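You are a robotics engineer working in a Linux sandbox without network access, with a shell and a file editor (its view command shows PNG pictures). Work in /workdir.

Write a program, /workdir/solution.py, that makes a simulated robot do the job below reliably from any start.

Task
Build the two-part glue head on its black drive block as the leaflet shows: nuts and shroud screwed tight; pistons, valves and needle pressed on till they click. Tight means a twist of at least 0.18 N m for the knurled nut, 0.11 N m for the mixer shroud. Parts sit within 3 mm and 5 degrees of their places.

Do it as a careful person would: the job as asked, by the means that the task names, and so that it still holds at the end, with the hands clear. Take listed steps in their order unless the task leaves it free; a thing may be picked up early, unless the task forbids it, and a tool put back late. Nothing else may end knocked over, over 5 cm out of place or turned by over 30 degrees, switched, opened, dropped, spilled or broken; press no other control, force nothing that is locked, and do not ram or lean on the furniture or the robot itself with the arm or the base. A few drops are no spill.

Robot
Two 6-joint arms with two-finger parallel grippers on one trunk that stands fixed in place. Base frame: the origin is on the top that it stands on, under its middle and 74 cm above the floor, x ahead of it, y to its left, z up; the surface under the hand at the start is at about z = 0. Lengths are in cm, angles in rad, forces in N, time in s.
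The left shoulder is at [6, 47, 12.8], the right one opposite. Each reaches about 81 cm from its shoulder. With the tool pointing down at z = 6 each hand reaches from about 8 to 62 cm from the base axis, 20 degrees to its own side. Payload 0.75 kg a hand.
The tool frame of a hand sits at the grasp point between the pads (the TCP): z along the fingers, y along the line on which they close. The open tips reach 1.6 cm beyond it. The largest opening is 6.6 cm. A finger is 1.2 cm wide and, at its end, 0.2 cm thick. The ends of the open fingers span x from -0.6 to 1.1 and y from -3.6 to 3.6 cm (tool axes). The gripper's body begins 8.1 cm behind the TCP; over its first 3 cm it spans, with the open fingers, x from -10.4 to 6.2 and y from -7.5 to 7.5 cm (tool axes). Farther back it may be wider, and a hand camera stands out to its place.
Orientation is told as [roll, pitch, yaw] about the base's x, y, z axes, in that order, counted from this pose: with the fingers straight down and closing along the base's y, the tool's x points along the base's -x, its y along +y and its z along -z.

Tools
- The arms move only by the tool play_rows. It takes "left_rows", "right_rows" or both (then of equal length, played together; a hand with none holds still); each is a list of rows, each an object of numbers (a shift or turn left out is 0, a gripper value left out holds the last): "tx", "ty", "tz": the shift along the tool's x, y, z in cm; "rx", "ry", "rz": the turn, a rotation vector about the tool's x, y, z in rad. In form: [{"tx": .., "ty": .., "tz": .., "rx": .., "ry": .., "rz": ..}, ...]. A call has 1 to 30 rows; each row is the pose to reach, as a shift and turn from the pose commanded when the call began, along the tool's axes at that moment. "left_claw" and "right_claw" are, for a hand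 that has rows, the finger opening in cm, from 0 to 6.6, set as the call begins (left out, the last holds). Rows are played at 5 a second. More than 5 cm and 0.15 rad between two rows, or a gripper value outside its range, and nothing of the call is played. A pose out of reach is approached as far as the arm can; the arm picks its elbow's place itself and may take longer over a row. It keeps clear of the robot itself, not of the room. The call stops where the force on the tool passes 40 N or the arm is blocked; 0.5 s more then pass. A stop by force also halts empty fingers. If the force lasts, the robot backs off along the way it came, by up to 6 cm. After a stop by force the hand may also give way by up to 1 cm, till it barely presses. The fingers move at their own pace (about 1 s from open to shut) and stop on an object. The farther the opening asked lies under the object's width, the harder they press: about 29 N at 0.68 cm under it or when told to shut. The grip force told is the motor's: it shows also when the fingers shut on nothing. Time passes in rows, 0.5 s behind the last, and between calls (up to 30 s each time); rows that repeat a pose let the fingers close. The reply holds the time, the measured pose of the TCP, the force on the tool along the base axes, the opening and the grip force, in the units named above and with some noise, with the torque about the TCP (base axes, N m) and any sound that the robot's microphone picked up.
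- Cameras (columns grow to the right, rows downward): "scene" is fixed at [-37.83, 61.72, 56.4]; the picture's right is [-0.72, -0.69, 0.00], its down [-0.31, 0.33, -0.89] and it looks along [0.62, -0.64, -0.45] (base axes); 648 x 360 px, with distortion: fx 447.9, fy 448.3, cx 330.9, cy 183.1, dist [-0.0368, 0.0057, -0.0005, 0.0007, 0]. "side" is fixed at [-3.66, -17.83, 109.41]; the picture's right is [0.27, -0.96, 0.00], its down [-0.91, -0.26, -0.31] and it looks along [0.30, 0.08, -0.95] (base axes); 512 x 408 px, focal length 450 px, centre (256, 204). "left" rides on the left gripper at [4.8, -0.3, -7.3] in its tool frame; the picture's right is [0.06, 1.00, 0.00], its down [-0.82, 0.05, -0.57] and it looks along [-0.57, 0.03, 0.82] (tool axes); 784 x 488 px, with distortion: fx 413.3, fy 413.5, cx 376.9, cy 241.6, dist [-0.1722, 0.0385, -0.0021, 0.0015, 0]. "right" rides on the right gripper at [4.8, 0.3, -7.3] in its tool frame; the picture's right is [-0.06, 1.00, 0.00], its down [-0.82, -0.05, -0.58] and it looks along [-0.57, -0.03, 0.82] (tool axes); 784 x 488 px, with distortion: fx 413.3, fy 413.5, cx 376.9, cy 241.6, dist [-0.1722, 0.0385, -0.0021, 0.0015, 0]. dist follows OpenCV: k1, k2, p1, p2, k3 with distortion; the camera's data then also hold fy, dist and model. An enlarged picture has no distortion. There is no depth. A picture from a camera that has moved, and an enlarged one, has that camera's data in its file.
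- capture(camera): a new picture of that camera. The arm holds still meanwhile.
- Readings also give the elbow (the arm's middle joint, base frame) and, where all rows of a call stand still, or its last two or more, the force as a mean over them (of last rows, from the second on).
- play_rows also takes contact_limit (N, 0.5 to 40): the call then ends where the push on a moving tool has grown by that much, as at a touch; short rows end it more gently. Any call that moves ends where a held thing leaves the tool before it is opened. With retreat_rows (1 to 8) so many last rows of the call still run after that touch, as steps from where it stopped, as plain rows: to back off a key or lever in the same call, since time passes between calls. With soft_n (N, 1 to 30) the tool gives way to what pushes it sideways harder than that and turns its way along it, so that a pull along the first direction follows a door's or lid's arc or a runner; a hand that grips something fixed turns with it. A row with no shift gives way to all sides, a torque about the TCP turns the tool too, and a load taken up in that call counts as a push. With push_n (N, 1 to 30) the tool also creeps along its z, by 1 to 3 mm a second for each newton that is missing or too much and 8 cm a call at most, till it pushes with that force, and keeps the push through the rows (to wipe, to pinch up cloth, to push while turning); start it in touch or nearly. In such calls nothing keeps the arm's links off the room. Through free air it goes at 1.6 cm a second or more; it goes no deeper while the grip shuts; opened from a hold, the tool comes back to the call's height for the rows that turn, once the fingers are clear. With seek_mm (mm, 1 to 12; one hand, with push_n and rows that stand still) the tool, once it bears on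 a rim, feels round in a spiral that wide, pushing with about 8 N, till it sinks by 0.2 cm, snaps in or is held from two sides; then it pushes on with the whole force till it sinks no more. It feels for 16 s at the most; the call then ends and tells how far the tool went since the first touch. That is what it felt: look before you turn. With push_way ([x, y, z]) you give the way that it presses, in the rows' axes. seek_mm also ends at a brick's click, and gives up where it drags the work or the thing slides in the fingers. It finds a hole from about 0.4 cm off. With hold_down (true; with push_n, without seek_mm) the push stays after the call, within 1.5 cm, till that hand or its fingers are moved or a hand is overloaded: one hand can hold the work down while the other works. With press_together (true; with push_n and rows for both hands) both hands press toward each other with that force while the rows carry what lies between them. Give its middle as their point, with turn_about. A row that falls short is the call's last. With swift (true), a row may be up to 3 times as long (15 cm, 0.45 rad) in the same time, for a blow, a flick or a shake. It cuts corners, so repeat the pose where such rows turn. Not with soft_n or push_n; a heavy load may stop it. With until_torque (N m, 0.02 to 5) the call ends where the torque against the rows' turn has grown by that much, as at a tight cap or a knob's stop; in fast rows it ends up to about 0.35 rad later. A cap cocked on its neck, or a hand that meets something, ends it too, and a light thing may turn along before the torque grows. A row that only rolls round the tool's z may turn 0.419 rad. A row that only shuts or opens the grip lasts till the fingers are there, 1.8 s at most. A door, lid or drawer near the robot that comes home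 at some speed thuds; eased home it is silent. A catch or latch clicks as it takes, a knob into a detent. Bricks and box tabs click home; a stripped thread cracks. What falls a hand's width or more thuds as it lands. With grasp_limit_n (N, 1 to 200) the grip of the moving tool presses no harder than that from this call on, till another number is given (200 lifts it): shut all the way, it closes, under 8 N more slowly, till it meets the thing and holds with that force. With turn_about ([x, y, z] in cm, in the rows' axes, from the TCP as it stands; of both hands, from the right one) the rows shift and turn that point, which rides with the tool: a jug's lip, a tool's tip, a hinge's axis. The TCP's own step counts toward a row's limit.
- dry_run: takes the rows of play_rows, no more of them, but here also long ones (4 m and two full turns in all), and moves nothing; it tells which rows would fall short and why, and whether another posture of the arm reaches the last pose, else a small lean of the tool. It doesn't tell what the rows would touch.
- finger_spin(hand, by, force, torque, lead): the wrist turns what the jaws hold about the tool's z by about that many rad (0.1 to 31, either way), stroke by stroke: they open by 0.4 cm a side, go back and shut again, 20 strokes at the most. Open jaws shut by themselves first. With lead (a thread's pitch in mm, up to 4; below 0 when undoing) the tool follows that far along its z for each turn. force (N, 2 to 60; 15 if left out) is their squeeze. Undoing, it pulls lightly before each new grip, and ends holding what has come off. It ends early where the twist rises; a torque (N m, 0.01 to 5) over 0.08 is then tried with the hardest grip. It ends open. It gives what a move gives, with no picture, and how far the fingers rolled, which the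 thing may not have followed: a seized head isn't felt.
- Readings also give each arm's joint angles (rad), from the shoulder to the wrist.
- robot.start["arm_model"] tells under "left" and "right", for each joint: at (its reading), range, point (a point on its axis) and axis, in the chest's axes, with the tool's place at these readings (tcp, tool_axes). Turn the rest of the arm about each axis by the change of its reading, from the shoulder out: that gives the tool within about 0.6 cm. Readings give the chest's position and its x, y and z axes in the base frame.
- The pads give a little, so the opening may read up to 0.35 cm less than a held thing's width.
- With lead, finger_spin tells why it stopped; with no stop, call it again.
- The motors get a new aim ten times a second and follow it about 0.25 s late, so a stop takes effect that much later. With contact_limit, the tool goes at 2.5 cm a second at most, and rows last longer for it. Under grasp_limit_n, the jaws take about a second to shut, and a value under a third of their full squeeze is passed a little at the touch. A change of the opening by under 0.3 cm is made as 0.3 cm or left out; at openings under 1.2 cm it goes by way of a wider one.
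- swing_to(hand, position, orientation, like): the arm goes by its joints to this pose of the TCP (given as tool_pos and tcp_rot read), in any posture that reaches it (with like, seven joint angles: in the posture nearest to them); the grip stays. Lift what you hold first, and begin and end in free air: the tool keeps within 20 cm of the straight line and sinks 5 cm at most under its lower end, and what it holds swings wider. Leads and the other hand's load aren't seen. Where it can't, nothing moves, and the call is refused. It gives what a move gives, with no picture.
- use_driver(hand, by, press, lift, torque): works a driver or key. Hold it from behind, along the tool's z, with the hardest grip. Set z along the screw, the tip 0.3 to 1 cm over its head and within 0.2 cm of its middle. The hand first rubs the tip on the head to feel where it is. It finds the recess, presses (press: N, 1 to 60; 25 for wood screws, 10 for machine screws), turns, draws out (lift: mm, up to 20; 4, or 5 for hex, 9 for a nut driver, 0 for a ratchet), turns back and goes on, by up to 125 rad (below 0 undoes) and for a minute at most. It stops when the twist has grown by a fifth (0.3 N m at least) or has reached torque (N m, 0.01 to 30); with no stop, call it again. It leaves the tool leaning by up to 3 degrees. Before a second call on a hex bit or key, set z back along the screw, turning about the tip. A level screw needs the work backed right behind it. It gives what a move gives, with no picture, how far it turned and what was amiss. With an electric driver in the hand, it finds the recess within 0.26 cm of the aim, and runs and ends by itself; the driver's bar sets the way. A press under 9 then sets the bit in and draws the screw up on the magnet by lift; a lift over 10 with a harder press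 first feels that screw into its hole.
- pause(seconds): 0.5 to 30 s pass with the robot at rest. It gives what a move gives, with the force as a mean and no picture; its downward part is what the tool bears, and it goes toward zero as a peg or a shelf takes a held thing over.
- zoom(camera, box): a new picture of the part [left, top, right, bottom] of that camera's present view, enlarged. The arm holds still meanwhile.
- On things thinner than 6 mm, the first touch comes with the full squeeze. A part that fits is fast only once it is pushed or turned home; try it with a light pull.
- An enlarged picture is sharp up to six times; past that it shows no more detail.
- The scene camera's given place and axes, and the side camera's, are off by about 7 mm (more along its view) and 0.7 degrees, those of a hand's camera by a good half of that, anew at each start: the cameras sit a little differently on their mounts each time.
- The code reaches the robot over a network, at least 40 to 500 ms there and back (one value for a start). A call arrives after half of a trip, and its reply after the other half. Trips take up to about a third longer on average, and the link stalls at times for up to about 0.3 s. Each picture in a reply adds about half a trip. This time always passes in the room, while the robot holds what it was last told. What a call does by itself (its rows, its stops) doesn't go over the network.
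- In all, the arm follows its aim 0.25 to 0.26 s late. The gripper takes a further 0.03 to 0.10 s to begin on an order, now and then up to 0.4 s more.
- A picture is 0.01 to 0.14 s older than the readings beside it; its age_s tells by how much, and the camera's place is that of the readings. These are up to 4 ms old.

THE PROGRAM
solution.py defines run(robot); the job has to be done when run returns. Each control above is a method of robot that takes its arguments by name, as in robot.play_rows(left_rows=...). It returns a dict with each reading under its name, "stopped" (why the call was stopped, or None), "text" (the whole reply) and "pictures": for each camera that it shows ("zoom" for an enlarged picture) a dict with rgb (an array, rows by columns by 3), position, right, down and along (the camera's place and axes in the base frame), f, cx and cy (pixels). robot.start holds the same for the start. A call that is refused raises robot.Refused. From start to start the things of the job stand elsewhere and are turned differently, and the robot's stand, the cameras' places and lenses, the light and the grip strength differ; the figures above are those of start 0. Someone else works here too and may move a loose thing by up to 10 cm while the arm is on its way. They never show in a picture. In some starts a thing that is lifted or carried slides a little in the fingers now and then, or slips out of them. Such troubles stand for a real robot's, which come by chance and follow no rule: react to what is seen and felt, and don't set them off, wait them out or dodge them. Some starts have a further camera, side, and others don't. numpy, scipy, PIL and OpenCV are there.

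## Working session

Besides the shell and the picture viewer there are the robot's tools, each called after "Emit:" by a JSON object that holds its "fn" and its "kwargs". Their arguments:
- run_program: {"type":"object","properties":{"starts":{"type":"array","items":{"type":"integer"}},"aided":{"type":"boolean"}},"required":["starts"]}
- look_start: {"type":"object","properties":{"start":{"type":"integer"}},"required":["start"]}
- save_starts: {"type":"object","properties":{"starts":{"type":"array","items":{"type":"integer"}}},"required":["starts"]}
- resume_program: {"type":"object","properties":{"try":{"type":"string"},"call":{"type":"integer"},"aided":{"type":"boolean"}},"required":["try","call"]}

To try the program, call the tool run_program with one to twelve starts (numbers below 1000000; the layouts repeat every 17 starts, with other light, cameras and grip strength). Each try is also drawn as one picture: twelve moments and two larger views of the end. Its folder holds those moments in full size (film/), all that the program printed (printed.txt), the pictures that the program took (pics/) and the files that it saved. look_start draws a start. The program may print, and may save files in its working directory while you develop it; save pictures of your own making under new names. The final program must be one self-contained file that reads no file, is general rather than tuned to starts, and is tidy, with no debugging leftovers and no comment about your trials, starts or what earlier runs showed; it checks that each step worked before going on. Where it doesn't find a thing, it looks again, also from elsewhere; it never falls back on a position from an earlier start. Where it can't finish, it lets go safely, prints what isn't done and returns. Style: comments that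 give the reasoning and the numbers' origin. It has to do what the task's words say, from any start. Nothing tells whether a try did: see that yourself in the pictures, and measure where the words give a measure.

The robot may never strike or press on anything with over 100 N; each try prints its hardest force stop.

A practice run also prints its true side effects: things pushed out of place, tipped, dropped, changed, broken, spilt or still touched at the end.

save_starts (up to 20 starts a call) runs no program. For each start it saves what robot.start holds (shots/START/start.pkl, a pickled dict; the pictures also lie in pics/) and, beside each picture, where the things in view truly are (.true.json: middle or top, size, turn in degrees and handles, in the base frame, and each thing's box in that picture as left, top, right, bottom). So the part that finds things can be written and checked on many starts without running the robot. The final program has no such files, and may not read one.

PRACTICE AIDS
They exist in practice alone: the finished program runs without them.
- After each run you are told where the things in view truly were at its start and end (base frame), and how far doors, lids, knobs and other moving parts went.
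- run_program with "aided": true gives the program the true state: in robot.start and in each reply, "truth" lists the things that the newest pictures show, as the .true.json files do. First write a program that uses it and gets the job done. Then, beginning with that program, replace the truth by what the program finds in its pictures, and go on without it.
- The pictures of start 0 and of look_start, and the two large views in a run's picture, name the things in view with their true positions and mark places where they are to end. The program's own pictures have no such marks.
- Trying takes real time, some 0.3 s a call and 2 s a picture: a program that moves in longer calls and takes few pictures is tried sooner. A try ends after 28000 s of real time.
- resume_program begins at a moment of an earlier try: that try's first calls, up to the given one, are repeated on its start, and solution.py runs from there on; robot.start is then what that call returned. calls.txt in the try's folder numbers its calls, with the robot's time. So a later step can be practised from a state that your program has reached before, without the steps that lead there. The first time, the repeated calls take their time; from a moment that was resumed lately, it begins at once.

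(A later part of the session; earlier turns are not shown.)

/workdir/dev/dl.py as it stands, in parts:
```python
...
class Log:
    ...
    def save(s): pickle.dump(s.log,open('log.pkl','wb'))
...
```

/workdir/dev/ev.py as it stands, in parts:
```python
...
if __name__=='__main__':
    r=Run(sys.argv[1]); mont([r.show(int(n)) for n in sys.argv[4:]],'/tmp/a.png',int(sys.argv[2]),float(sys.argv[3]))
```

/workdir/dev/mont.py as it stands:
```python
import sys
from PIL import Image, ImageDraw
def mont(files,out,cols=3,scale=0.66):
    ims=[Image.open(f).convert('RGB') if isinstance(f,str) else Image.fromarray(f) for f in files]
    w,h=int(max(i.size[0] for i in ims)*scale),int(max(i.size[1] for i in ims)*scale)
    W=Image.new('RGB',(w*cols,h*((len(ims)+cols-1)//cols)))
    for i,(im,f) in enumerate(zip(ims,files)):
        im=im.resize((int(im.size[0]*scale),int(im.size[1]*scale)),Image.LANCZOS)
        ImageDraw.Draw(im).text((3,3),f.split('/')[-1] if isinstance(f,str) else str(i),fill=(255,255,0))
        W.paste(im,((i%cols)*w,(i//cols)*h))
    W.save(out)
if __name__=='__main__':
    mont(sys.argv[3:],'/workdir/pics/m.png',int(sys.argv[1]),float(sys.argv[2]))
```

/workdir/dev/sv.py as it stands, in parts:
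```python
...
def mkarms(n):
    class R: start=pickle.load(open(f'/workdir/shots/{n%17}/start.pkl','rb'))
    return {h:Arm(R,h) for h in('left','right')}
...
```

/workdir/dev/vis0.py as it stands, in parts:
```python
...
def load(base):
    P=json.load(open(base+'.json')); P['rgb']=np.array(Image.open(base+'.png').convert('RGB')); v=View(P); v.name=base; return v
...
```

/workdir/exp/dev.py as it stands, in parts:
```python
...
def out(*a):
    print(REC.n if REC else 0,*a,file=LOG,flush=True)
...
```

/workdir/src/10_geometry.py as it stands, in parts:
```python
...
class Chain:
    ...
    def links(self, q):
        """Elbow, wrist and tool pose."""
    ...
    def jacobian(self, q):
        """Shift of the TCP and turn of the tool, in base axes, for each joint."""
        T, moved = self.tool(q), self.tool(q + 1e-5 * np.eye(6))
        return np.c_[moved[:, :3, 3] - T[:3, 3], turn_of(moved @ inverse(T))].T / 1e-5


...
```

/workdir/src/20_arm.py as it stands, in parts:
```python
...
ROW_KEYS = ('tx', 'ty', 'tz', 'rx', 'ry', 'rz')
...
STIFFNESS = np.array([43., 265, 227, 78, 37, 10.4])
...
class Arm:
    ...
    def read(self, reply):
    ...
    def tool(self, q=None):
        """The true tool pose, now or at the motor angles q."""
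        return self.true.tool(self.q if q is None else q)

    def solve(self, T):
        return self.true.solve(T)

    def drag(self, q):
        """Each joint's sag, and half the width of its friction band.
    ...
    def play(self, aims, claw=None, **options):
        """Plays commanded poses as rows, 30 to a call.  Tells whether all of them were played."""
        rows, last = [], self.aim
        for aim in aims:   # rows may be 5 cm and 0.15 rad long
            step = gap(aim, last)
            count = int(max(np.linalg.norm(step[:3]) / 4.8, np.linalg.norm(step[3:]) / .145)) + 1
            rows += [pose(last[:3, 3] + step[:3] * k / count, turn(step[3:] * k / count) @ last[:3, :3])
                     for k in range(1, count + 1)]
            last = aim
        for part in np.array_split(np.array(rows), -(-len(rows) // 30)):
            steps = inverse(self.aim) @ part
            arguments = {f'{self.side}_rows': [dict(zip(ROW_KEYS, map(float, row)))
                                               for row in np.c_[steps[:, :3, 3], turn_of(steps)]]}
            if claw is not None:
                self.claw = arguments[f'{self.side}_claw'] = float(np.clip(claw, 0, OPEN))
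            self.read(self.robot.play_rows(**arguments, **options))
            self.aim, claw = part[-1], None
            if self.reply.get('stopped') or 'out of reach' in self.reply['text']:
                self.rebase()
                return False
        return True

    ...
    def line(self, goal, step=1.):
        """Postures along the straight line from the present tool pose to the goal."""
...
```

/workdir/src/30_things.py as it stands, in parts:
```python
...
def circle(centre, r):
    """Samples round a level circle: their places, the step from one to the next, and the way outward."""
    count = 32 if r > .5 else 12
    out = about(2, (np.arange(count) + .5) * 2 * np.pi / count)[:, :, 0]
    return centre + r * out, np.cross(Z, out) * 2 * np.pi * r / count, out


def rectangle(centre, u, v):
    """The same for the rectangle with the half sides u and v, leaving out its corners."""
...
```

```bash
cd /workdir; grep -v "find\|^[0-9]* cal\|first" runs/025_start12/log.txt | cut -c1-170 | head -70; echo; grep -v "find\|^[0-9]* cal\|first" runs/025_start7/log.txt | cut -c1-170 | tail -42
```

```text
54 recal 20 [1.02 1.47 3.07]
66 recal 157 [0.38 1.07 3.92]
66 surveyed at 132.0 block [19.19  2.09] cpu 30
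66 PLAN manifold [24.27 27.62  2.92] left lean 0  cost 1.0 (0.6 0.4) seat
69   before q 0.54 a 192 [-0.02  0.01 -0.02] [ 0.1 -0.   0. ] err [-0.05 -0.04 -0.09] tilt 0/0 
77   gripped 3.97 [-0.07 -0.03 -0.13] F [ 1.3 -0.9  6.5]
80   in hand q 0.50 a 221 [-0.08 -0.05  0.05] [0.1 0.1 0.2] err [ 0.01 -0.03 -0.15] tilt 0/0 
80   anchor q 0.00 a 0 [0. 0. 0.] [0. 0. 0.]  
88     entry [0.07 0.06 3.4 ] [-0.2  0. ] F [  4. -12.  -3.] 3.97 
89     down [ 0.08 -0.02  2.75] [-0.4 -0.2] F [ 1. -1.  1.] 3.97 
90     down [-0.02 -0.06  0.25] [-0.5 -0.3] F [ 1. -3.  1.] 3.97 
91     press 7 [-0.01 -0.02 -0.08] [-0.2 -0.3] F [-0.  2. -0.] 3.97 
94 DONE manifold 188.2
94 PLAN check valve [31.47 -6.18  0.68] left lean 45  cost 9.7 (2.5 0.3) ('stand', array([23.5, 30. ]))
96   before q 0.77 a 69 [0.01 0.13 0.01] [-0.  -0.6 -3.7] err [ 0.    0.05 -0.01] tilt 88/88 
101   gripped 1.36 [ 0.02 -0.05  0.03] F [-4.   6.3  1.4]
104   in hand q 0.63 a 69 [-0.    0.05  0.05] [ 0.  -0.2  0. ] err [-0.06 -0.15 -0.03] tilt 0/1 
111 PLAN check valve [23.5 30.   1.4] left lean 0  cost 1.7 (0.2 0.9) seat
113   before q 0.66 a 60 [0.01 0.15 0.04] [0. 0. 0.] err [-0.1  -0.12 -0.06] tilt 0/0 
117   gripped 1.39 [0.05 0.1  0.02] F [-1.   1.3  2.2]
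120   in hand q 0.73 a 78 [-0.01  0.11  0.03] [ 3.2 -0.5  0. ] err [-0.01  0.01 -0.1 ] tilt 3/3 
120   anchor q 0.51 a 120 [ 0.01 -0.06  0.09] [ 0.1 -0.1  0. ] err [ 0.    0.01 -0.19] tilt 0/0 
128     entry [-0.1  -0.03  1.47] [0.3 0.3] F [ 1. -2.  3.] 1.39 
129     down [-0.03 -0.07  1.38] [ 0.1 -0.1] F [ 1. -8.  6.] 1.39 
130     shove [-0.08  0.    1.17] [ 0.2 -0.1] F [ 0. -1.  6.] 1.39 
131     press 8 [-0.07  0.04  1.05] [ 0.4 -0.1] F [ 0. -6.  8.] 1.39 
132     press 12 [-0.19  0.05  0.92] [0.4 0.2] F [-0. -2. 14.] 1.36 
133     press 16 [-0.17  0.1   0.77] [0.4 0.1] F [ 1. -6. 19.] 1.36 
134     press 20 [-0.16  0.11  0.68] [0.4 0.1] F [ 1. -6. 24.] 1.36 
135     press 24 [-0.13  0.17  0.29] [0.6 0. ] F [-0. -6. 24.] 1.39 
136     press 28 [-0.13  0.34 -0.48] [1.2 0.3] F [ 2. -8. 25.] 1.26 
136 TROUBLE Trouble('it did not go home')
140   in hand q 0.25 a 47 [-0.27  0.03  0.08] [ -0.5 -16.1  -0.1] err [ 0.09 -0.25 -1.57] tilt 16/7 
140 TROUBLE Trouble('it is not seen in the fingers')
144   in hand q 0.16 a 70 [-0.19 -0.01  0.03] [-0.3 -8.7 -0.1] err [ 0.01 -0.07 -1.51] tilt 8/6 
144 TROUBLE Trouble('it is not seen in the fingers')
148   in hand q 0.17 a 70 [-0.15  0.04  0.28] [ 1.  -6.3  0. ] err [-0.06 -0.04 -1.73] tilt 7/7 
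148 TROUBLE Trouble('it is not seen in the fingers')
148 PLAN check valve [23.51 30.15  1.44] left lean 0  cost 1.7 (0.2 0.9) seat
150   before q 0.00 a 61 [ 0.01 -0.09  0.  ] [0. 0. 0.] err [-3.58  3.01  0.64] tilt 0/88 
150 TROUBLE Lost('it is not where it was')

70 PLAN manifold [26.66 12.07  2.92] left lean 0  cost 2.0 (0.3 0.3) seat
73   before q 0.58 a 202 [ 0.02 -0.1  -0.06] [-0.  0. -0.] err [-0.03 -0.12 -0.14] tilt 0/0 
77   gripped 2.52 [ 0.   -0.01 -0.07] F [0.3 0.  4.6]
81   in hand q 0.58 a 208 [-0.08  0.    0.  ] [ 0.1 -0.4  0. ] err [-0.07  0.06 -0.12] tilt 1/0 
81   anchor q 0.51 a 84 [ 0.1   0.06 -0.02] [ 0.1 -0.2 -0.1]  
88     entry [ 0.03 -0.    3.2 ] [0.3 0.1] F [ 1. -3.  1.] 2.52 
89     down [0.03 0.06 2.59] [0.3 0.1] F [  5. -16.  -2.] 2.52 
90     down [0.06 0.01 0.25] [-0.2 -0.1] F [ 1. -1.  1.] 2.52 
91     press 7 [ 0.05  0.03 -0.07] [-0. -0.] F [ 2. -4.  2.] 2.52 
94 DONE manifold 171.2
94 PLAN check valve [29.09  0.44  0.66] right lean 45  cost 10.3 (2.8 0.6) ('stand', array([32.5,  0. ]))
97   before q 0.74 a 66 [ 0.06 -0.11 -0.04] [ 0.  -0.4  4.3] err [-0.05 -0.01 -0.08] tilt 89/88 
101   gripped 1.36 [ 0.04 -0.01  0.13] F [-4.7 -6.3  1.5]
104   in hand q 0.59 a 62 [ 0.02 -0.02  0.05] [ 0.1 -0.7  0.1] err [ 0.01  0.1  -0.13] tilt 0/1 
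111 PLAN check valve [32.5  0.   1.4] left lean 0  cost 1.7 (0.2 0.9) seat
114   before q 0.59 a 60 [0.01 0.   0.04] [ 0. -0.  0.] err [-0.02  0.04 -0.06] tilt 0/0 
120   gripped 1.38 [ 0.07 -0.06 -0.11] F [ 3.2 -3.7  5.3]
123   in hand q 0.69 a 72 [-0.03  0.05  0.07] [ 0.7 -0.4  0. ] err [-0.04 -0.06 -0.11] tilt 1/1 
123   anchor q 0.43 a 119 [-0.02  0.01  0.01] [ 0.2 -0.   0.1] err [-0.03  0.03 -0.11] tilt 0/0 
130     entry [-0.03 -0.03  1.43] [0.1 0.4] F [0. 1. 2.] 1.38 
131     down [ 0.06 -0.07  1.22] [-0.1 -0.3] F [  4. -13.   5.] 1.38 
132     press 8 [ 0.06 -0.05  0.99] [ 0.1 -0.4] F [-0. -0.  8.] 1.38 
133     press 12 [ 0.07 -0.04  0.86] [-0.  -0.3] F [ 2. -4. 14.] 1.38 
134    ! heard: snap
134     press 16 [ 0.07 -0.02  0.38] [ 0.2 -0.2] F [ 0.  0. 14.] 1.38 CLICK
137 DONE check valve 242.1
137 PLAN check valve [ 23.19 -38.46   0.56] right lean 45  cost 10.7 (3.3 0.3) ('stand', array([ 20.5, -36. ]))
140   before q 0.72 a 64 [ 0.12 -0.07  0.08] [-0.   2.5  3.7] err [-0.   -0.02 -0.07] tilt 88/88 
145   gripped 1.36 [0.11 0.1  0.03] F [-1.3  0.3  2.5]
148   in hand q 0.64 a 62 [ 0.07 -0.11  0.03] [-0.6 -0.6 -0.6] err [ 0.01  0.05 -0.1 ] tilt 1/1 
154 PLAN check valve [ 20.5 -36.    1.4] right lean 0  cost 1.9 (0.2 1.1) seat
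156   before q 0.67 a 57 [0.03 0.04 0.01] [ 0. -0. -0.] err [ 0.01  0.11 -0.09] tilt 0/0 
160   gripped 1.38 [-0.08 -0.07  0.04] F [-2.   0.1  2.7]
163   in hand q 0.76 a 73 [0.01 0.02 0.07] [ 0.4 -0.6  0. ] err [ 0.01 -0.01 -0.07] tilt 1/1 
163   anchor q 0.62 a 110 [ 0.01 -0.    0.08] [-0.  0. -0.] err [-0.01  0.05 -0.14] tilt 0/0 
171     entry [-0.01  0.06  2.03] [-1.2  0.3] F [ -4. -13.  -4.] 1.38 
172     down [-0.    0.08  1.47] [ 0.9 -0.3] F [ 4. 12.  5.] 1.38 
173     shove [-0.04 -0.01  0.93] [ 0.3 -0.1] F [-2. -4.  6.] 1.38 
174     press 8 [-0.04  0.01  0.81] [ 0.4 -0.1] F [ 3.  5. 16.] 1.38 
175    ! heard: snap
175     press 12 [ 0.   -0.01  0.41] [-0.  -0.1] F [ 2.  3. 15.] 1.38 CLICK
178 DONE check valve 300.8
```

```bash
cd /workdir; grep -v "find\|^[0-9]* cal\|first" runs/024_start1/log.txt | cut -c1-150 | head -150
```

```text
53 recal 23 [1.28 2.12 6.13]
83 recal 194 [0.44 1.2  5.61]
83 surveyed at 147.1 block [25.09  6.95] cpu 36
83 PLAN large piston [37.79  3.08  0.81] left lean 0  cost 1.6 (0.7 0.5) seat
86   before q 0.68 a 77 [-0.03 -0.04 -0.01] [-0. -0.  0.] err [-0.1  -0.04 -0.1 ] tilt 0/0 
90   gripped 2.58 [ 0.04  0.   -0.05] F [-1.3  3.2  2.1]
93   in hand q 0.70 a 78 [0.08 0.05 0.04] [-0.2 -0.6 -0. ] err [ 0.02 -0.02 -0.15] tilt 1/0 
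93   anchor q 0.58 a 184 [-0.03  0.05  0.03] [ 0.1 -0.   0.1]  
97     entry [-0.   -0.01  1.15] [0.5 0. ] F [-5.  9. -1.] 2.58 
98     down [-0.08  0.02  0.45] [-0.1  0. ] F [ 1. -2.  3.] 2.58 
99     press 8 [-0.07  0.03  0.09] [-0.3 -0. ] F [ 2. -6.  8.] 2.58 
100    ! heard: snap
100     press 12 [-0.04  0.01  0.01] [-0.4 -0.2] F [ 0.  1. 15.] 2.58 CLICK
103 DONE large piston 193.2
103 PLAN small piston [ 21.88 -24.19   0.81] right lean 0  cost 2.0 (0.7 0.8) seat
106   before q 0.70 a 62 [ 0.01 -0.04 -0.  ] [ 0. -0.  0.] err [-0.01  0.09 -0.09] tilt 0/0 
111   gripped 1.8 [-0.07  0.05 -0.07] F [1.9 2.7 2.8]
114   in hand q 0.63 a 79 [-0.01  0.04  0.02] [ 0.3 -0.9  0. ] err [ 0.04 -0.01 -0.2 ] tilt 1/0 
114   anchor q 0.55 a 182 [-0.01 -0.01  0.05] [ 0.1  0.  -0. ]  
120     entry [ 0.01 -0.11  1.19] [-0.7  0.2] F [ -7. -19.  -3.] 1.8 
121     down [0.03 0.03 0.68] [0.4 0. ] F [ 0. -1. -3.] 1.8 
122     press 8 [ 0.03 -0.07  0.13] [-0.2 -0.1] F [-2. -6.  5.] 1.8 
123    ! heard: snap
123     press 12 [ 0.05 -0.04 -0.  ] [ 0.1 -0.2] F [ 5. 10. 20.] 1.8 CLICK
126 DONE small piston 227.2
126 PLAN resin barrel [24.99 26.98  2.47] left lean 0  cost 0.9 (0.2 0.7) seat
129   before q 0.65 a 86 [ 0.01 -0.05 -0.09] [-0.1 -0.  -0. ] err [-0.01 -0.13 -0.12] tilt 0/0 
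136   gripped 3.49 [ 0.07  0.02 -0.17] F [ 1.7 -1.4  7.2]
139   in hand q 0.68 a 91 [-0.04  0.08  0.02] [0.2 0.2 0. ] err [ 0.06 -0.02 -0.13] tilt 0/0 
139   anchor q 0.64 a 130 [-0.04  0.06 -0.01] [ 0.1 -0.   0.1]  
144     entry [ 0.02 -0.03  3.05] [ 0.3 -0. ] F [-1.  2. -0.] 3.49 
145     down [ 0.   -0.2   2.71] [-0.4  0.2] F [ 0. -2.  6.] 3.49 
146     shove [-0.07  0.06  2.23] [0.2 0.5] F [-1.  2.  4.] 3.49 
147     down [-0.02 -0.08  0.3 ] [-0.3  0.2] F [0. 1. 3.] 3.49 
148     press 7 [-0.07  0.02  0.02] [-0.1  0.2] F [ 3. -3.  4.] 3.49 
151 DONE resin barrel 263.1
151 PLAN hardener barrel [28.06 -9.91  2.47] right lean 0  cost 1.2 (0.2 1.0) seat
154   before q 0.67 a 88 [ 0.03 -0.03 -0.07] [ 0.1 -0.  -0. ] err [ 0.01  0.03 -0.1 ] tilt 0/0 
158   gripped 2.62 [-0.06  0.04  0.09] F [-1.5 -2.5  3.7]
161   in hand q 0.63 a 94 [-0.04  0.03  0.04] [ 0.2 -0.   0. ] err [ 0.07  0.09 -0.22] tilt 0/1 
161   anchor q 0.60 a 141 [-0.    0.05  0.  ] [0.  0.  0.1]  
167     entry [ 0.08 -0.04  3.12] [-0.1 -0.2] F [ 1.  3. -4.] 2.62 
168     down [0.01 0.07 2.59] [0.1 0.1] F [ 7. 20.  3.] 2.62 
169     down [0.05 0.06 0.28] [ 0.4 -0.2] F [2. 4. 4.] 2.62 
170     press 7 [ 0.08  0.   -0.13] [-0.  -0.1] F [ 2.  4. 10.] 2.62 
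173 DONE hardener barrel 294.7
173 PLAN manifold [36.75 24.42  2.92] left lean 0  cost 1.1 (0.6 0.5) seat
176   before q 0.54 a 193 [ 0.01 -0.02 -0.06] [ 0.1 -0.  -0.1] err [-0.04 -0.08 -0.14] tilt 0/0 
183   gripped 3.96 [-0.02  0.1  -0.19] F [-2.   0.6  3.2]
186   in hand q 0.54 a 230 [-0.03 -0.06  0.06] [ 0.1  0.1 -0. ] err [ 0.01 -0.04 -0.11] tilt 0/0 
186   anchor q 0.00 a 0 [0. 0. 0.] [0. 0. 0.]  
192     entry [ 0.15 -0.02  3.08] [0.2 0.3] F [ 1. -2.  1.] 3.96 
193     down [ 0.07 -0.04  2.68] [-0.1 -0.3] F [  6. -14.  -2.] 3.96 
194     down [-0.06 -0.04  0.39] [-0.5 -0.2] F [ 1. -1.  0.] 3.96 
195     shove [-0.08 -0.02  0.06] [-0.1 -0. ] F [ 0. -3.  1.] 3.96 
198 DONE manifold 332.3
198 PLAN knurled nut [14.23 18.42  1.03] left lean 0  cost 1.1 (0.6 0.5) seat
200   before q 0.72 a 43 [ 0.05 -0.04 -0.04] [-0. -0. -0.] err [ 0.12 -0.05 -0.11] tilt 0/0 
205   gripped 2.47 [ 0.09 -0.06 -0.02] F [ 0.3 -1.5  4. ]
208   in hand q 0.72 a 48 [ 0.12 -0.05 -0.03] [ 0.2  1.1 -0. ] err [-0.03 -0.05 -0.02] tilt 1/0 
208   anchor q 0.61 a 114 [ 0.04  0.1  -0.15] [ 0.  -0.1 -0.2]  
212     entry [0.01 0.   1.23] [-0.3 -0.2] F [ 4. -8. -0.] 2.47 
213     down [-0.05 -0.02  0.67] [0.1 0.1] F [0. 0. 3.] 2.47 
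218   to screw q 0.64 a 43 [-0.   -0.02  0.01] [-0.1  0.3 -0. ] err [ 0.01 -0.02 -0.06] tilt 0/0 
224     stroke 5.49 tw 0.02 [ 0.02 -0.1  -0.27] 2.47
226     stroke 10.97 tw 0.07 [-0.09  0.02 -0.36] 2.53
228     stroke 16.45 tw 0.00 [-0.12  0.03 -0.43] 2.48
230     stroke 21.93 tw 0.01 [-0.01 -0.07 -0.45] 2.47
232     stroke 27.41 tw 0.05 [ 0.05 -0.09 -0.51] 2.47
234     stroke 32.89 tw 0.08 [ 0.01 -0.06 -0.52] 2.47
236     stroke 38.37 tw 0.05 [-0.   -0.07 -0.53] 2.47
238     stroke 39.11 tw -0.00 [ 0.02  0.1  -0.53] 2.5
243     twist 0.03 tw 0.18 [ 0.11  0.04 -0.2 ] 2.46
244     twist 0.03 tw 0.28 [ 0.11  0.03 -0.2 ] 2.46
245     twist 0.03 tw 0.26 [ 0.11  0.02 -0.21] 2.46
246     twist 0.03 tw 0.33 [ 0.11  0.02 -0.21] 2.46
249 DONE knurled nut 458.3
249 PLAN knurled nut [ 13.66 -28.92   1.03] right lean 0  cost 1.1 (0.5 0.5) seat
252   before q 0.73 a 43 [ 0.04  0.02 -0.05] [ 0. -0. -0.] err [ 0.04  0.08 -0.12] tilt 0/0 
256   gripped 2.47 [ 0.01 -0.07 -0.03] F [0.8 2.2 3.3]
259   in hand q 0.73 a 49 [-0.03 -0.06 -0.02] [ 0.1  0.7 -0. ] err [ 0.07  0.05 -0.08] tilt 1/0 
259   anchor q 0.60 a 109 [-0.06  0.06 -0.1 ] [-0.   0.3 -0. ]  
262     entry [-0.02 -0.01  1.45] [-2.1  1.1] F [ -6. -14.  -4.] 2.47 
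263     down [ 0.09 -0.01  0.56] [-0.  -0.1] F [ 8. 18.  2.] 2.47 
269   to screw q 0.74 a 43 [-0.05 -0.02 -0.03] [-0.2  0.6 -0. ] err [-0.03 -0.02 -0.1 ] tilt 1/0 
274     stroke 5.50 tw -0.02 [-0.05  0.04 -0.11] 2.47
276     stroke 10.98 tw 0.05 [ 0.01 -0.01 -0.14] 2.47
278     stroke 16.46 tw 0.02 [-0.05  0.06  0.12] 2.54
280     stroke 21.95 tw 0.06 [-0.09  0.1   0.18] 2.48
282     stroke 27.43 tw 0.02 [-0.06  0.07  0.23] 2.53
284     stroke 32.92 tw 0.03 [-0.08  0.08  0.21] 2.48
286     stroke 38.40 tw 0.06 [-0.09  0.06  0.21] 2.52
288     stroke 39.56 tw -0.14 [0.1  0.11 0.29] 2.5
293     twist -0.02 tw 0.24 [0.15 0.08 0.56] 2.47
294     twist -0.02 tw 0.21 [0.15 0.07 0.55] 2.47
295     twist -0.02 tw 0.29 [0.15 0.06 0.55] 2.47
296     twist -0.02 tw 0.36 [0.14 0.05 0.56] 2.47
299 DONE knurled nut 592.1
299 PLAN check valve [9.67 2.1  0.66] left lean -140  cost 19.1 (3.5 2.0) ('lay', array([22.8 , 28.79]))
302   before q 0.83 a 53 [-0.09 -0.08  0.16] [-0.   0.6  3.2] err [0.06 0.16 0.12] tilt 89/88 
309   gripped 1.36 [-0.04 -0.01  0.05] F [ 0.6 -0.9  2.9]
313   in hand q 0.70 a 73 [ 0.01 -0.03 -0.02] [ 0.  -0.2  0. ] err [-0.09 -0.29  0.01] tilt 87/87 
319 PLAN check valve [23.5  30.    0.73] left lean 35  cost 6.0 (2.1 2.9) seat
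322   before q 0.71 a 73 [ 0.37  0.44 -0.06] [ 0.  -1.   1.8] err [ 0.07 -0.02 -0.03] tilt 87/88 
328   gripped 1.38 [-0.07 -0.01 -0.02] F [ 1.2 -0.5  2.5]
332   in hand q 0.73 a 43 [-0.01 -0.04  0.15] [-0.1  0.  -0. ] err [-0.04  0.09  0.01] tilt 0/1 
332   anchor q 0.56 a 138 [0.01 0.04 0.1 ] [-0.1  0.1  0. ] err [-0.04  0.05 -0.18] tilt 0/0 
338     entry [0.04 0.08 1.7 ] [0.1 0.2] F [ 0. -0.  4.] 1.37 
339     down [ 0.   -0.15  1.5 ] [-0.5 -0.3] F [-0.  2.  9.] 1.37 
340     shove [-0.07  0.23  1.07] [0.5 0.3] F [ 0. -2.  6.] 1.37 
341     press 8 [-0.06  0.22  0.96] [0.4 0.2] F [ 3. -2. 14.] 1.37 
342     press 12 [-0.05  0.22  0.91] [0.2 0.1] F [ 3. -2. 18.] 1.37 
343     press 16 [-0.02  0.27  0.83] [0.4 0.1] F [ 4. -6. 21.] 1.37 
344     press 20 [-0.04  0.37  0.58] [0.7 0.4] F [ 1. -3. 20.] 1.38 
345     press 24 [-0.04  0.42  0.39] [0.7 0.4] F [ 6. -6. 30.] 1.37 
346     press 28 [-0.02  0.43  0.36] [0.7 0.2] F [ 8. -6. 38.] 1.38 
346 TROUBLE Trouble('it did not go home')
350   in hand q 0.68 a 48 [ 0.39  0.   -0.31] [0.1 5.2 0.1] err [ 0.01  0.04 -0.07] tilt 5/6 
350   anchor q 0.55 a 143 [0.01 0.02 0.12] [-0.1  0.1  0. ] err [-0.04  0.03 -0.2 ] tilt 0/0 
350 TROUBLE Trouble('it has turned too far in the fingers')
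354   in hand q 0.70 a 48 [ 0.   -0.   -0.05] [ 0.2 -1.8  0.1] err [-0.01  0.13 -0.01] tilt 2/1 
354   anchor q 0.57 a 132 [-0.    0.02  0.1 ] [-0.1  0.   0.1] err [-0.02  0.04 -0.17] tilt 0/0 
354 TROUBLE Trouble('it has turned too far in the fingers')
359   in hand q 0.71 a 47 [ 0.03 -0.   -0.08] [ 0.1 -1.4  0.1] err [0.11 0.04 0.05] tilt 88/84 
366 TROUBLE Trouble('it has turned too far in the fingers')
366 PLAN check valve [23.31 30.54  0.67] left lean 35  cost 6.4 (2.5 2.9) seat
368   before q 0.78 a 72 [-0.05 -0.13  0.02] [-0.   1.4  0.2] err [ 0.06 -0.02 -0.01] tilt 88/88 
372   gripped 1.38 [0.02 0.04 0.09] F [-1.7  0.7  3.4]
376   in hand q 0.70 a 43 [0.01 0.01 0.07] [ 0.7 -0.   0.5] err [-0.07  0.02 -0.05] tilt 1/2 
376   anchor q 0.52 a 140 [0.03 0.   0.11] [-0.1  0.   0.1] err [-0.04  0.02 -0.19] tilt 0/0 
381     entry [ 0.02 -0.01  1.64] [ 0.2 -0.3] F [ 2. -2.  3.] 1.38 
382     down [-0.03 -0.05  1.46] [-0.3 -0.2] F [-1.  2.  9.] 1.37 
383     shove [-0.03  0.29  1.07] [0.6 0.5] F [ 3. -3.  8.] 1.37 
384     press 8 [-0.04  0.29  1.01] [0.6 0.4] F [ 2. -0. 14.] 1.37 
385     press 12 [-0.02  0.28  0.96] [0.4 0.3] F [ 2. -1. 16.] 1.37 
386     press 16 [-0.03  0.31  0.91] [0.3 0.7] F [-1.  1. 18.] 1.38 
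387     press 20 [-0.04  0.39  0.57] [0.8 0.7] F [ 4. -4. 23.] 1.38 
388     press 24 [-0.04  0.44  0.44] [0.7 0.8] F [ 3. -3. 29.] 1.37 
389     press 28 [-0.02  0.45  0.41] [0.7 0.7] F [ 7. -2. 37.] 1.37 
389 TROUBLE Trouble('it did not go home')
393   in hand q 0.69 a 47 [ 0.4   0.01 -0.42] [-0.1  3.5 -0. ] err [ 0.04  0.07 -0.02] tilt 3/7 
393   anchor q 0.55 a 143 [-0.    0.01  0.12] [-0.   0.1  0. ] err [-0.02  0.02 -0.2 ] tilt 0/0 
393 TROUBLE Trouble('it has turned too far in the fingers')
397   in hand q 0.68 a 49 [ 0.   -0.   -0.03] [-0.  -1.1 -0. ] err [-0.    0.13 -0.05] tilt 1/3 
397   anchor q 0.48 a 139 [-0.    0.01  0.13] [0.  0.1 0.1] err [-0.03  0.02 -0.2 ] tilt 0/0 
397 TROUBLE Trouble('it has turned too far in the fingers')
402   in hand q 0.70 a 47 [ 0.02  0.   -0.05] [ 0.1 -0.1  0. ] err [0.03 0.02 0.06] tilt 88/84 
408 TROUBLE Trouble('it has turned too far in the fingers')
408 PLAN check valve [23.4  30.44  0.69] left lean 35  cost 6.4 (2.5 2.9) seat
410   before q 0.78 a 71 [-0.03 -0.1  -0.03] [-0.  -0.   0.2] err [ 0.03 -0.09 -0.04] tilt 88/88 
```

```bash
cd /workdir; grep -v "find\|^[0-9]* cal\|first" runs/025_start4/log.txt | cut -c1-170 | sed -n 12,40p; cat > dev/calls.py <<'E'
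import pickle,sys,glob,numpy as np
np.set_printoptions(precision=2,suppress=True,linewidth=200)
E,C=pickle.load(open(glob.glob('/workdir/runs/'+sys.argv[1])[0]+'/events.pkl','rb'))
for n in range(int(sys.argv[2]),int(sys.argv[3])+1):
    name,k,r=C[n-1]
    h='left' if 'left_rows' in k or k.get('camera')=='left' else 'right'
    rows=k.get(h+'_rows',[{}])
    print(n,name[:4],h[0],len(rows),np.array([rows[-1].get(x,0) for x in('tx','ty','tz','rx','ry','rz')]),{a:b for a,b in k.items() if 'rows' not in a and a!='camera'} or '',r.get(h+'_tool_pos'),r.get(h+'_contact_force'),r.get(h+'_opening'),r.get('stopped') or '',r.get('heard') or '')
E
python3 dev/calls.py 025_start4 92 104
```

```text
86 TROUBLE Lost('it is not where it was')Traceback (most recent call last):
  File "/workdir/dev/calls.py", line 5, in <module>
    name,k,r=C[n-1]
             ~^^^^^
IndexError: list index out of range
```

```bash
cd /workdir; grep -v "find\|^[0-9]* cal\|first" runs/025_start4/log.txt | cut -c1-170; python3 dev/calls.py 025_start4 68 82
```

```text
54 recal 20 [1.03 2.07 5.21]
66 recal 168 [0.39 0.94 4.51]
66 surveyed at 122.6 block [23.79 -2.96] cpu 28
66 PLAN check valve [31.51 -4.19  0.7 ] right lean 90  cost 18.8 (1.1 1.1) ('lay', array([ 22.1, -27. ]))
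68   before q 0.69 a 65 [ 0.05 -0.11  0.09] [ 0.  -1.2  3.8] err [-0.08 -0.01  0.1 ] tilt 88/88 
77   gripped 1.4 [ 0.83  0.13 -0.58] F [ 1.2 -3.  10.1]
80   in hand q 0.14 a 48 [-0.05 -0.05 -0.08] [-0.  -3.1  1.2] err [ 0.32 -0.66  0.18] tilt 91/88 
84   in hand q 0.19 a 48 [-0.2  -0.01 -0.06] [0.  2.6 0. ] err [-0.89 -0.3   0.09] tilt 86/88 
84 TROUBLE Trouble('it is not seen in the fingers')
84 PLAN check valve [31.41 -4.25  0.8 ] right lean 90  cost 18.6 (0.9 1.1) ('lay', array([ 22.1, -27. ]))
86   before q 0.09 a 65 [-0.28 -0.24  0.05] [ 0.  -0.6  3.4] err [-1.17 -0.39  0.04] tilt 88/88 
86 TROUBLE Lost('it is not where it was')
68 capt r 1 [0 0 0 0 0 0]  None None None  
69 play r 2 [-0.32 -0.74  1.72  0.02  0.01 -0.08]  [32.06, -4.39, 2.69] [-6.2, -10.2, 1.2] 3.5  
70 play r 2 [-0.01 -0.12  0.23  0.   -0.    0.  ]  [32.27, -4.21, 2.45] [-4.3, -8.6, 1.0] 3.5  
71 play r 2 [-0.02  0.22  0.54 -0.01  0.01  0.  ]  [32.38, -4.09, 2.38] [1.2, 1.2, 3.8] 3.5  
72 play r 2 [-0.01  0.39  1.06 -0.02  0.01 -0.  ]  [32.3, -4.28, 1.52] [0.9, 2.8, 9.5] 3.49  
73 play r 2 [-0.1   0.16  0.16 -0.    0.   -0.01]  [32.3, -4.28, 1.52] [3.0, 3.0, 11.6] 3.48  
74 play r 2 [-0.05  0.1   0.16 -0.    0.   -0.01]  [32.3, -4.29, 1.52] [-5.7, -10.0, 9.7] 3.49  
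75 play r 2 [-0.06  0.1   0.13 -0.    0.   -0.  ]  [32.32, -4.29, 1.52] [-5.7, -11.5, 11.8] 3.48  
76 play r 2 [-0.08  0.13  0.15 -0.    0.   -0.  ]  [32.32, -4.29, 1.52] [-2.1, -6.9, 15.1] 3.46  
77 play r 5 [0. 0. 0. 0. 0. 0.] {'right_claw': 0.0, 'grasp_limit_n': 200} [32.96, -4.19, 1.51] [1.2, -3.0, 10.1] 1.4  
78 play r 2 [ 0.28 -0.03 -4.93  0.03 -0.03  0.01]  [31.47, -4.35, 3.99] [4.5, 7.4, -5.2] 1.38  
79 play r 16 [20.14 11.3   2.23  0.03  0.02 -1.38]  [24.79, -25.9, 3.32] [1.7, 1.4, 3.9] 1.36  
80 capt r 1 [0 0 0 0 0 0]  None None None  
81 play r 2 [ 0.1  -0.23 -0.35  0.01  0.01 -0.  ]  [24.78, -25.96, 3.24] [2.5, 3.4, -2.4] 1.36  
82 play r 3 [ 0.51 -0.13 -3.22  0.01  0.01  0.  ]  [24.8, -26.23, 6.1] [-0.5, 0.2, -8.3] 1.36  
```

```bash
cd /workdir/dev; cat sv.py | head -30; cat > fr.py <<'E'
from sv import *
import matplotlib; matplotlib.use('Agg'); import matplotlib.pyplot as plt
class R: pass
runs=['024_start1','024_start3','025_start7','025_start12','025_start4']
fig,ax=plt.subplots(len(runs),5,figsize=(18,11))
for i,run in enumerate(runs):
    E,C=pickle.load(open(f'/workdir/runs/{run}/events.pkl','rb'))
    A=mkarms(0); last={}; out=[]
    for n,(name,k,r) in enumerate(C):
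        if name!='play_rows': continue
        h='left' if 'left_rows' in k else 'right'; a=A[h]; a.true=a.chain; a.read(r); q=a.q.copy()
        tau=a.chain.jacobian(q).T@np.r_[a.force/100,a.torque]
        if h in last and len(k[h+'_rows'])>=2 and a.tool()[2,3]>1: out.append(np.r_[q-last[h],-tau,a.drag(q)[1]*STIFFNESS,h=='left',len(k[h+'_rows'])])
        last[h]=q
    o=np.array(out)
    for j in range(5):
        ax[i,j].scatter(np.arcsinh(o[:,j]/.003),o[:,6+j]/o[:,12+j],c=o[:,18],s=8,cmap='coolwarm'); ax[i,j].set_ylim(-3,3); ax[i,j].grid()
plt.tight_layout(); plt.savefig('/tmp/a.png',dpi=70)
E
OMP_NUM_THREADS=1 python3 fr.py
```

```text
"""offline access to the survey pictures"""
import sys,glob,pickle,json,time; sys.path[:0]=['/workdir','/workdir/dev']; sys.dont_write_bytecode=True
from solution import *
from PIL import Image
from mont import mont
np.set_printoptions(precision=2,suppress=True,linewidth=200)
KINDS={k.name:k for k in(LARGE_PISTON,SMALL_PISTON,RESIN_BARREL,HARDENER_BARREL,MANIFOLD,NUT,VALVE,MIXER,SHROUD,NEEDLE,PEG_BOARD,LEAFLET)}
def mkarms(n):
    class R: start=pickle.load(open(f'/workdir/shots/{n%17}/start.pkl','rb'))
    return {h:Arm(R,h) for h in('left','right')}
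def loadview(arm,f,opening=6.6):
    p=json.load(open(f[:-4]+'.json')); p['rgb']=np.array(Image.open(f).convert('RGB')); arm.opening=opening; v=View(arm,p); v.name=f; v.raw=p['rgb']; return v
def survey(n,run='023'):
    d=f'/workdir/runs/{run}_start{n}'; S=pickle.load(open(d+'/shots.pkl','rb')); A=mkarms(n); fs=[f for f in sorted(glob.glob(d+'/pics/*.png')) if '/000' not in f]; V=[]; T={}
    for (h,tag,p,truth,q),f in zip(S,fs):
        v=loadview(A[h],f); v.tag=tag; V.append(v)
        for o in truth or []: T[(o['name'],tuple(round(x) for x in o['centre']))]=o
    return A,V,list(T.values())
def draw(v,things,im=None,k=1,col=(255,255,0),others=()):
    if im is None: im=cv2.resize(getattr(v,'raw',v.rgb),None,fx=k,fy=k,interpolation=cv2.INTER_CUBIC)
    eye=v.pose[:3,3]
    for t in things:
        P=carry(t.pose,t.kind.edges(carry(inverse(t.pose),eye))[0]); ok=v.shows(P)
        for o in list(things)+list(others): ok&=~o.kind.hides(carry(inverse(o.pose),eye),carry(inverse(o.pose),P))
        for x in v.pixels(P[ok]): cv2.circle(im,tuple(np.round((x*k+(k-1)/2)*8).astype(int)),8,col,-1,cv2.LINE_AA,3)
    return im
PAL=np.array([[0,90,90],[255,255,255],[40,40,40],[0,60,255],[220,0,0],[255,140,0],[255,255,0],[0,255,0],[130,100,130]],np.uint8)
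def calibrated(n):
    A,V,T=survey(n); c,B=pickle.load(open(f'/workdir/dev/cal/{n}.pkl','rb'))
    for h,a in A.items(): a.true,a.mount=c[h]Traceback (most recent call last):
  File "/workdir/dev/fr.py", line 2, in <module>
    import matplotlib; matplotlib.use('Agg'); import matplotlib.pyplot as plt
    ^^^^^^^^^^^^^^^^^
ModuleNotFoundError: No module named 'matplotlib'
```

```bash
cd /workdir/dev; cat > plot.py <<'E'
import cv2,numpy as np
def scatter(x,y,xl,yl,c=None,size=(340,200),title=''):
    im=np.full((size[1],size[0],3),255,np.uint8)
    P=lambda a,b:(int((a-xl[0])/(xl[1]-xl[0])*size[0]),int((yl[1]-b)/(yl[1]-yl[0])*size[1]))
    for v in range(int(np.ceil(yl[0])),int(yl[1])+1): cv2.line(im,P(xl[0],v),P(xl[1],v),(200,200,200) if v else (90,90,90))
    cv2.line(im,P(0,yl[0]),P(0,yl[1]),(90,90,90))
    for i,(a,b) in enumerate(zip(x,y)):
        if np.isfinite(a+b): cv2.circle(im,P(a,b),2,(255,0,0) if c is None or c[i] else (0,0,255),-1)
    cv2.putText(im,title,(3,12),0,.45,(0,0,0)); cv2.rectangle(im,(0,0),(size[0]-1,size[1]-1),(0,0,0)); return im
def grid(rows,f='/tmp/a.png'): cv2.imwrite(f,np.vstack([np.hstack(r) for r in rows]))
E
cat > fr.py <<'E'
from sv import *
from plot import *
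runs=['024_start1','024_start3','025_start7','025_start12']
rows=[]
for i,run in enumerate(runs):
    E,C=pickle.load(open(f'/workdir/runs/{run}/events.pkl','rb'))
    A=mkarms(0); last={}; out=[]
    for n,(name,k,r) in enumerate(C):
        if name!='play_rows': continue
        h='left' if 'left_rows' in k else 'right'; a=A[h]; a.true=a.chain; a.read(r); q=a.q.copy()
        tau=a.chain.jacobian(q).T@np.r_[a.force/100,a.torque]
        if h in last and len(k[h+'_rows'])>=2 and a.tool()[2,3]>1: out.append(np.r_[q-last[h],-tau,a.drag(q)[1]*STIFFNESS,h=='left',len(k[h+'_rows'])])
        last[h]=q
    o=np.array(out)
    rows.append([scatter(np.arcsinh(o[:,j]/.003),o[:,6+j]/o[:,12+j],(-7,7),(-3,3),o[:,18],(300,200),f'{run} j{j}') for j in range(5)])
grid(rows)
E
OMP_NUM_THREADS=1 python3 fr.py
```

```text
(no output)
```

View /tmp/a.png

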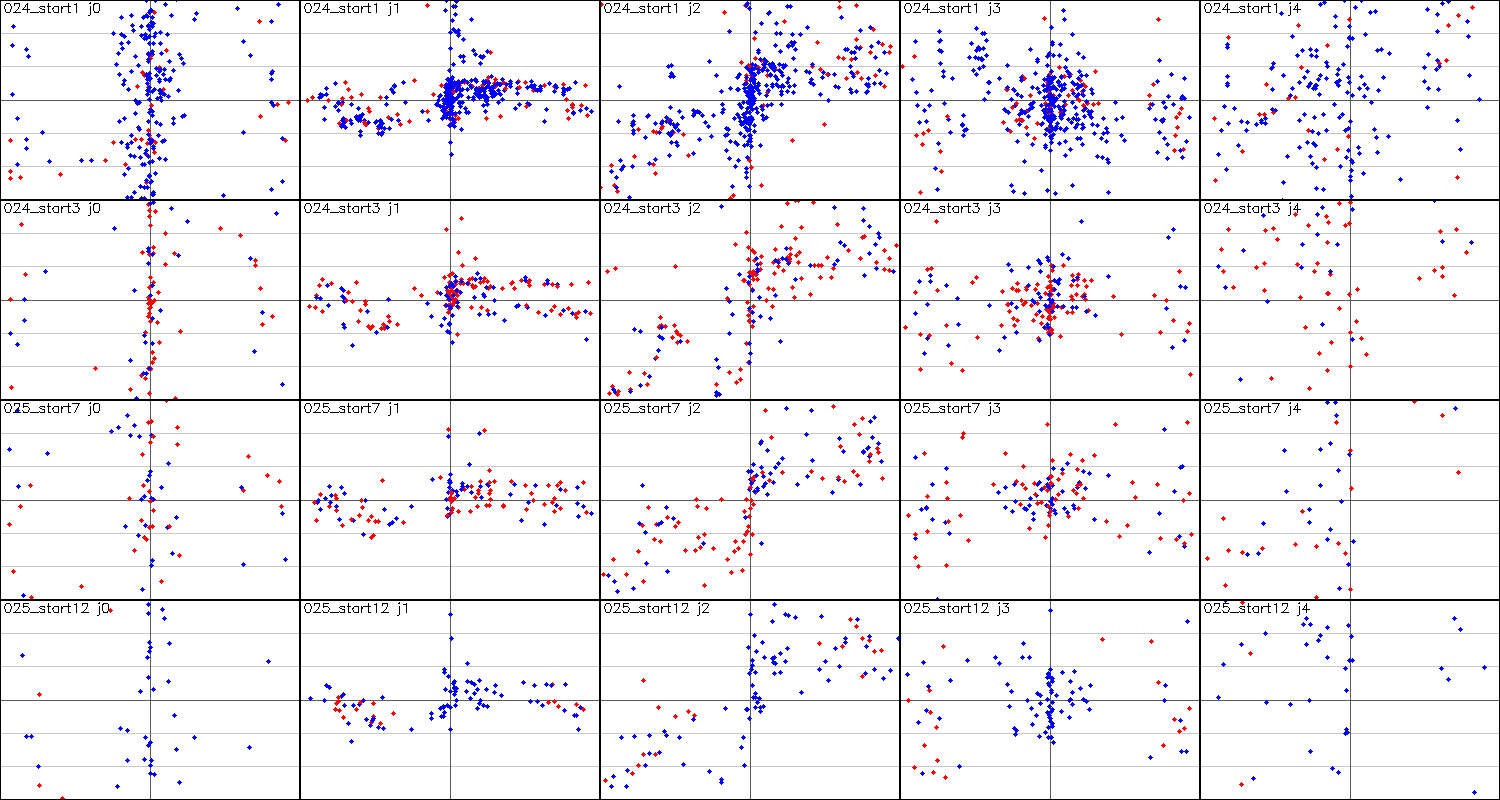

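```bash
cd /workdir/dev; cat > fr.py <<'E'
from sv import *
from plot import *
runs=['024_start1','024_start3']
rows=[]
for i,run in enumerate(runs):
    E,C=pickle.load(open(f'/workdir/runs/{run}/events.pkl','rb'))
    A=mkarms(0); last={}; out=[]
    for n,(name,k,r) in enumerate(C):
        if name!='play_rows': continue
        h='left' if 'left_rows' in k else 'right'; a=A[h]; a.true=a.chain; a.read(r); q=a.q.copy()
        J=a.chain.jacobian(q); Jv=J[:3]/100
        t1=np.linalg.solve(Jv[:,:3],Jv@Jv.T@a.force)
        w=a.chain.links(q)[1]; Jw=np.array([(a.chain.links(q+1e-5*e)[1]-w)/1e-3 for e in np.eye(6)[:3]])
        t2=Jw@a.force
        if h in last and len(k[h+'_rows'])>=2 and a.tool()[2,3]>1: out.append(np.r_[q-last[h],-t1,-t2,a.drag(q)[1]*STIFFNESS,h=='left',a.torque])
        last[h]=q
    o=np.array(out); print(np.percentile(np.abs(o[:,-3:]),[50,90,99],axis=0))
    for c in 6,9: rows.append([scatter(np.arcsinh(o[:,j]/.003),o[:,c+j]/(o[:,12+j] if j else .5),(-7,7),(-3,3),o[:,18],(400,200),f'{run} j{j} {c}') for j in range(3)])
grid(rows)
E
OMP_NUM_THREADS=1 python3 fr.py
```

```text
[[0.14 0.11 0.06]
 [0.26 0.23 0.17]
 [0.36 0.41 0.23]]
[[0.18 0.1  0.03]
 [0.26 0.21 0.11]
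 [0.33 0.27 0.2 ]]
```

View /tmp/a.png

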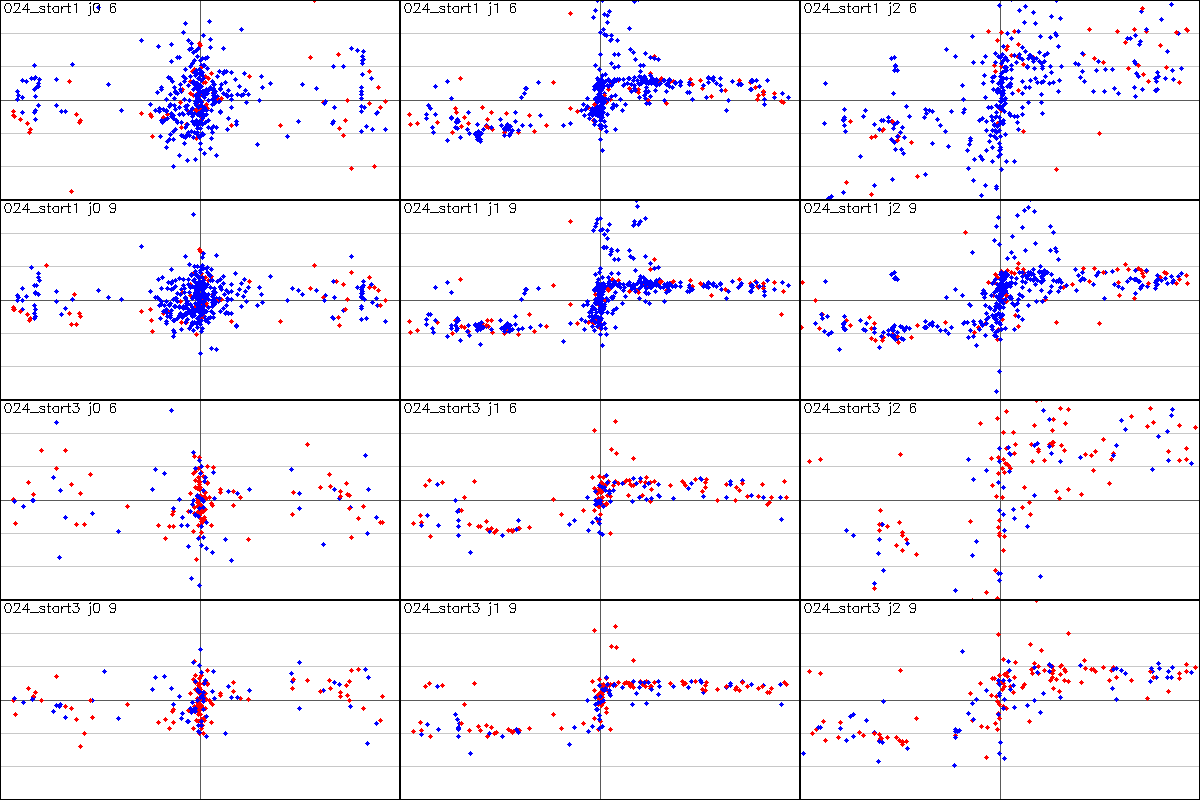

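```bash
cd /workdir/dev; cat > fr.py <<'E'
from sv import *
from plot import *
runs=['024_start1','024_start3','025_start7','025_start12','025_start4']
O=[]
for i,run in enumerate(runs):
    E,C=pickle.load(open(f'/workdir/runs/{run}/events.pkl','rb'))
    A=mkarms(0); last={}
    for n,(name,k,r) in enumerate(C):
        if name!='play_rows': continue
        h='left' if 'left_rows' in k else 'right'; a=A[h]; a.true=a.chain; a.read(r); q=a.q.copy()
        J=a.chain.jacobian(q)
        w=a.chain.links(q)[1]; Jw=np.array([(a.chain.links(q+1e-5*e)[1]-w)/1e-3 for e in np.eye(6)])
        row=k[h+'_rows'][-1]; d=np.array([row.get(x,0) for x in ROW_KEYS]); R=a.chain.tool(last.get(h,q))[:3,:3]
        da=np.linalg.solve(J,np.r_[R@d[:3],R@d[3:]])
        if h in last: O.append(np.r_[q-last[h],-Jw@a.force,-J[3:].T@a.torque,a.drag(q)[0]/.021,da,h=='left',i,len(k[h+'_rows']),n+1,a.tool()[2,3],a.opening,bool(r.get('stopped')),q])
        last[h]=q
O=np.array(O); np.save('/tmp/O.npy',O)
dq,tf,tm,mom,da=[O[:,6*i:6*i+6] for i in range(5)]; left,run,nrows,n,z,op=O[:,30:36].T
rows=[]
for j in 1,2:
    row=[]
    for s in 1,-1:
        m=(s*dq[:,j]>.004)&(nrows<5)
        X_=np.c_[np.ones(m.sum()),mom[m,j],tm[m,j]]; y=tf[m,j]; w=np.ones(len(y))
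        for _ in range(30): b=np.linalg.lstsq(X_*w[:,None],y*w,rcond=None)[0]; res=y-X_@b; w=1/np.hypot(1,(res/.3)**2)
        print(j,s,m.sum(),b,'mad',np.median(np.abs(res)),'by run',[np.median(res[run[m]==i]).round(2) for i in range(5)],'by side',[np.median(res[left[m]==i]).round(2) for i in range(2)])
    m=(np.abs(dq[:,j])>.004)&(nrows<5)
    rows.append([scatter(mom[m,j],tf[m,j],(-1.2,.3),(-4,4),dq[m,j]>0,(600,350),f'j{j} vs moment'),scatter(tm[m,j],tf[m,j],(-.6,.6),(-4,4),dq[m,j]>0,(600,350),'vs torque')])
rows.append([scatter(np.arcsinh(dq[:,j]/.003),tm[:,j]*10,(-7,7),(-4,4),left,(400,250),f'j{j} torque x10') for j in(3,4,5)])
grid(rows)
E
OMP_NUM_THREADS=1 python3 fr.py
```

```text
1 1 210 [ 0.26 -1.28 -0.75] mad 0.1802782862876371 by run [np.float64(0.01), np.float64(0.07), np.float64(0.07), np.float64(-0.13), np.float64(0.05)] by side [np.float64(0.06), np.float64(0.0)]
1 -1 105 [-0.39  2.53 -1.54] mad 0.23107180479012923 by run [np.float64(0.04), np.float64(-0.2), np.float64(0.09), np.float64(-0.22), np.float64(-0.29)] by side [np.float64(-0.18), np.float64(0.0)]
2 1 176 [ 0.63 -0.41 -1.82] mad 0.2694959351612183 by run [np.float64(-0.05), np.float64(0.13), np.float64(-0.0), np.float64(0.04), np.float64(0.08)] by side [np.float64(0.06), np.float64(-0.03)]
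2 -1 131 [-0.9   0.76 -1.15] mad 0.19063506085039505 by run [np.float64(0.07), np.float64(-0.19), np.float64(0.0), np.float64(-0.21), np.float64(0.16)] by side [np.float64(-0.07), np.float64(0.04)]
```

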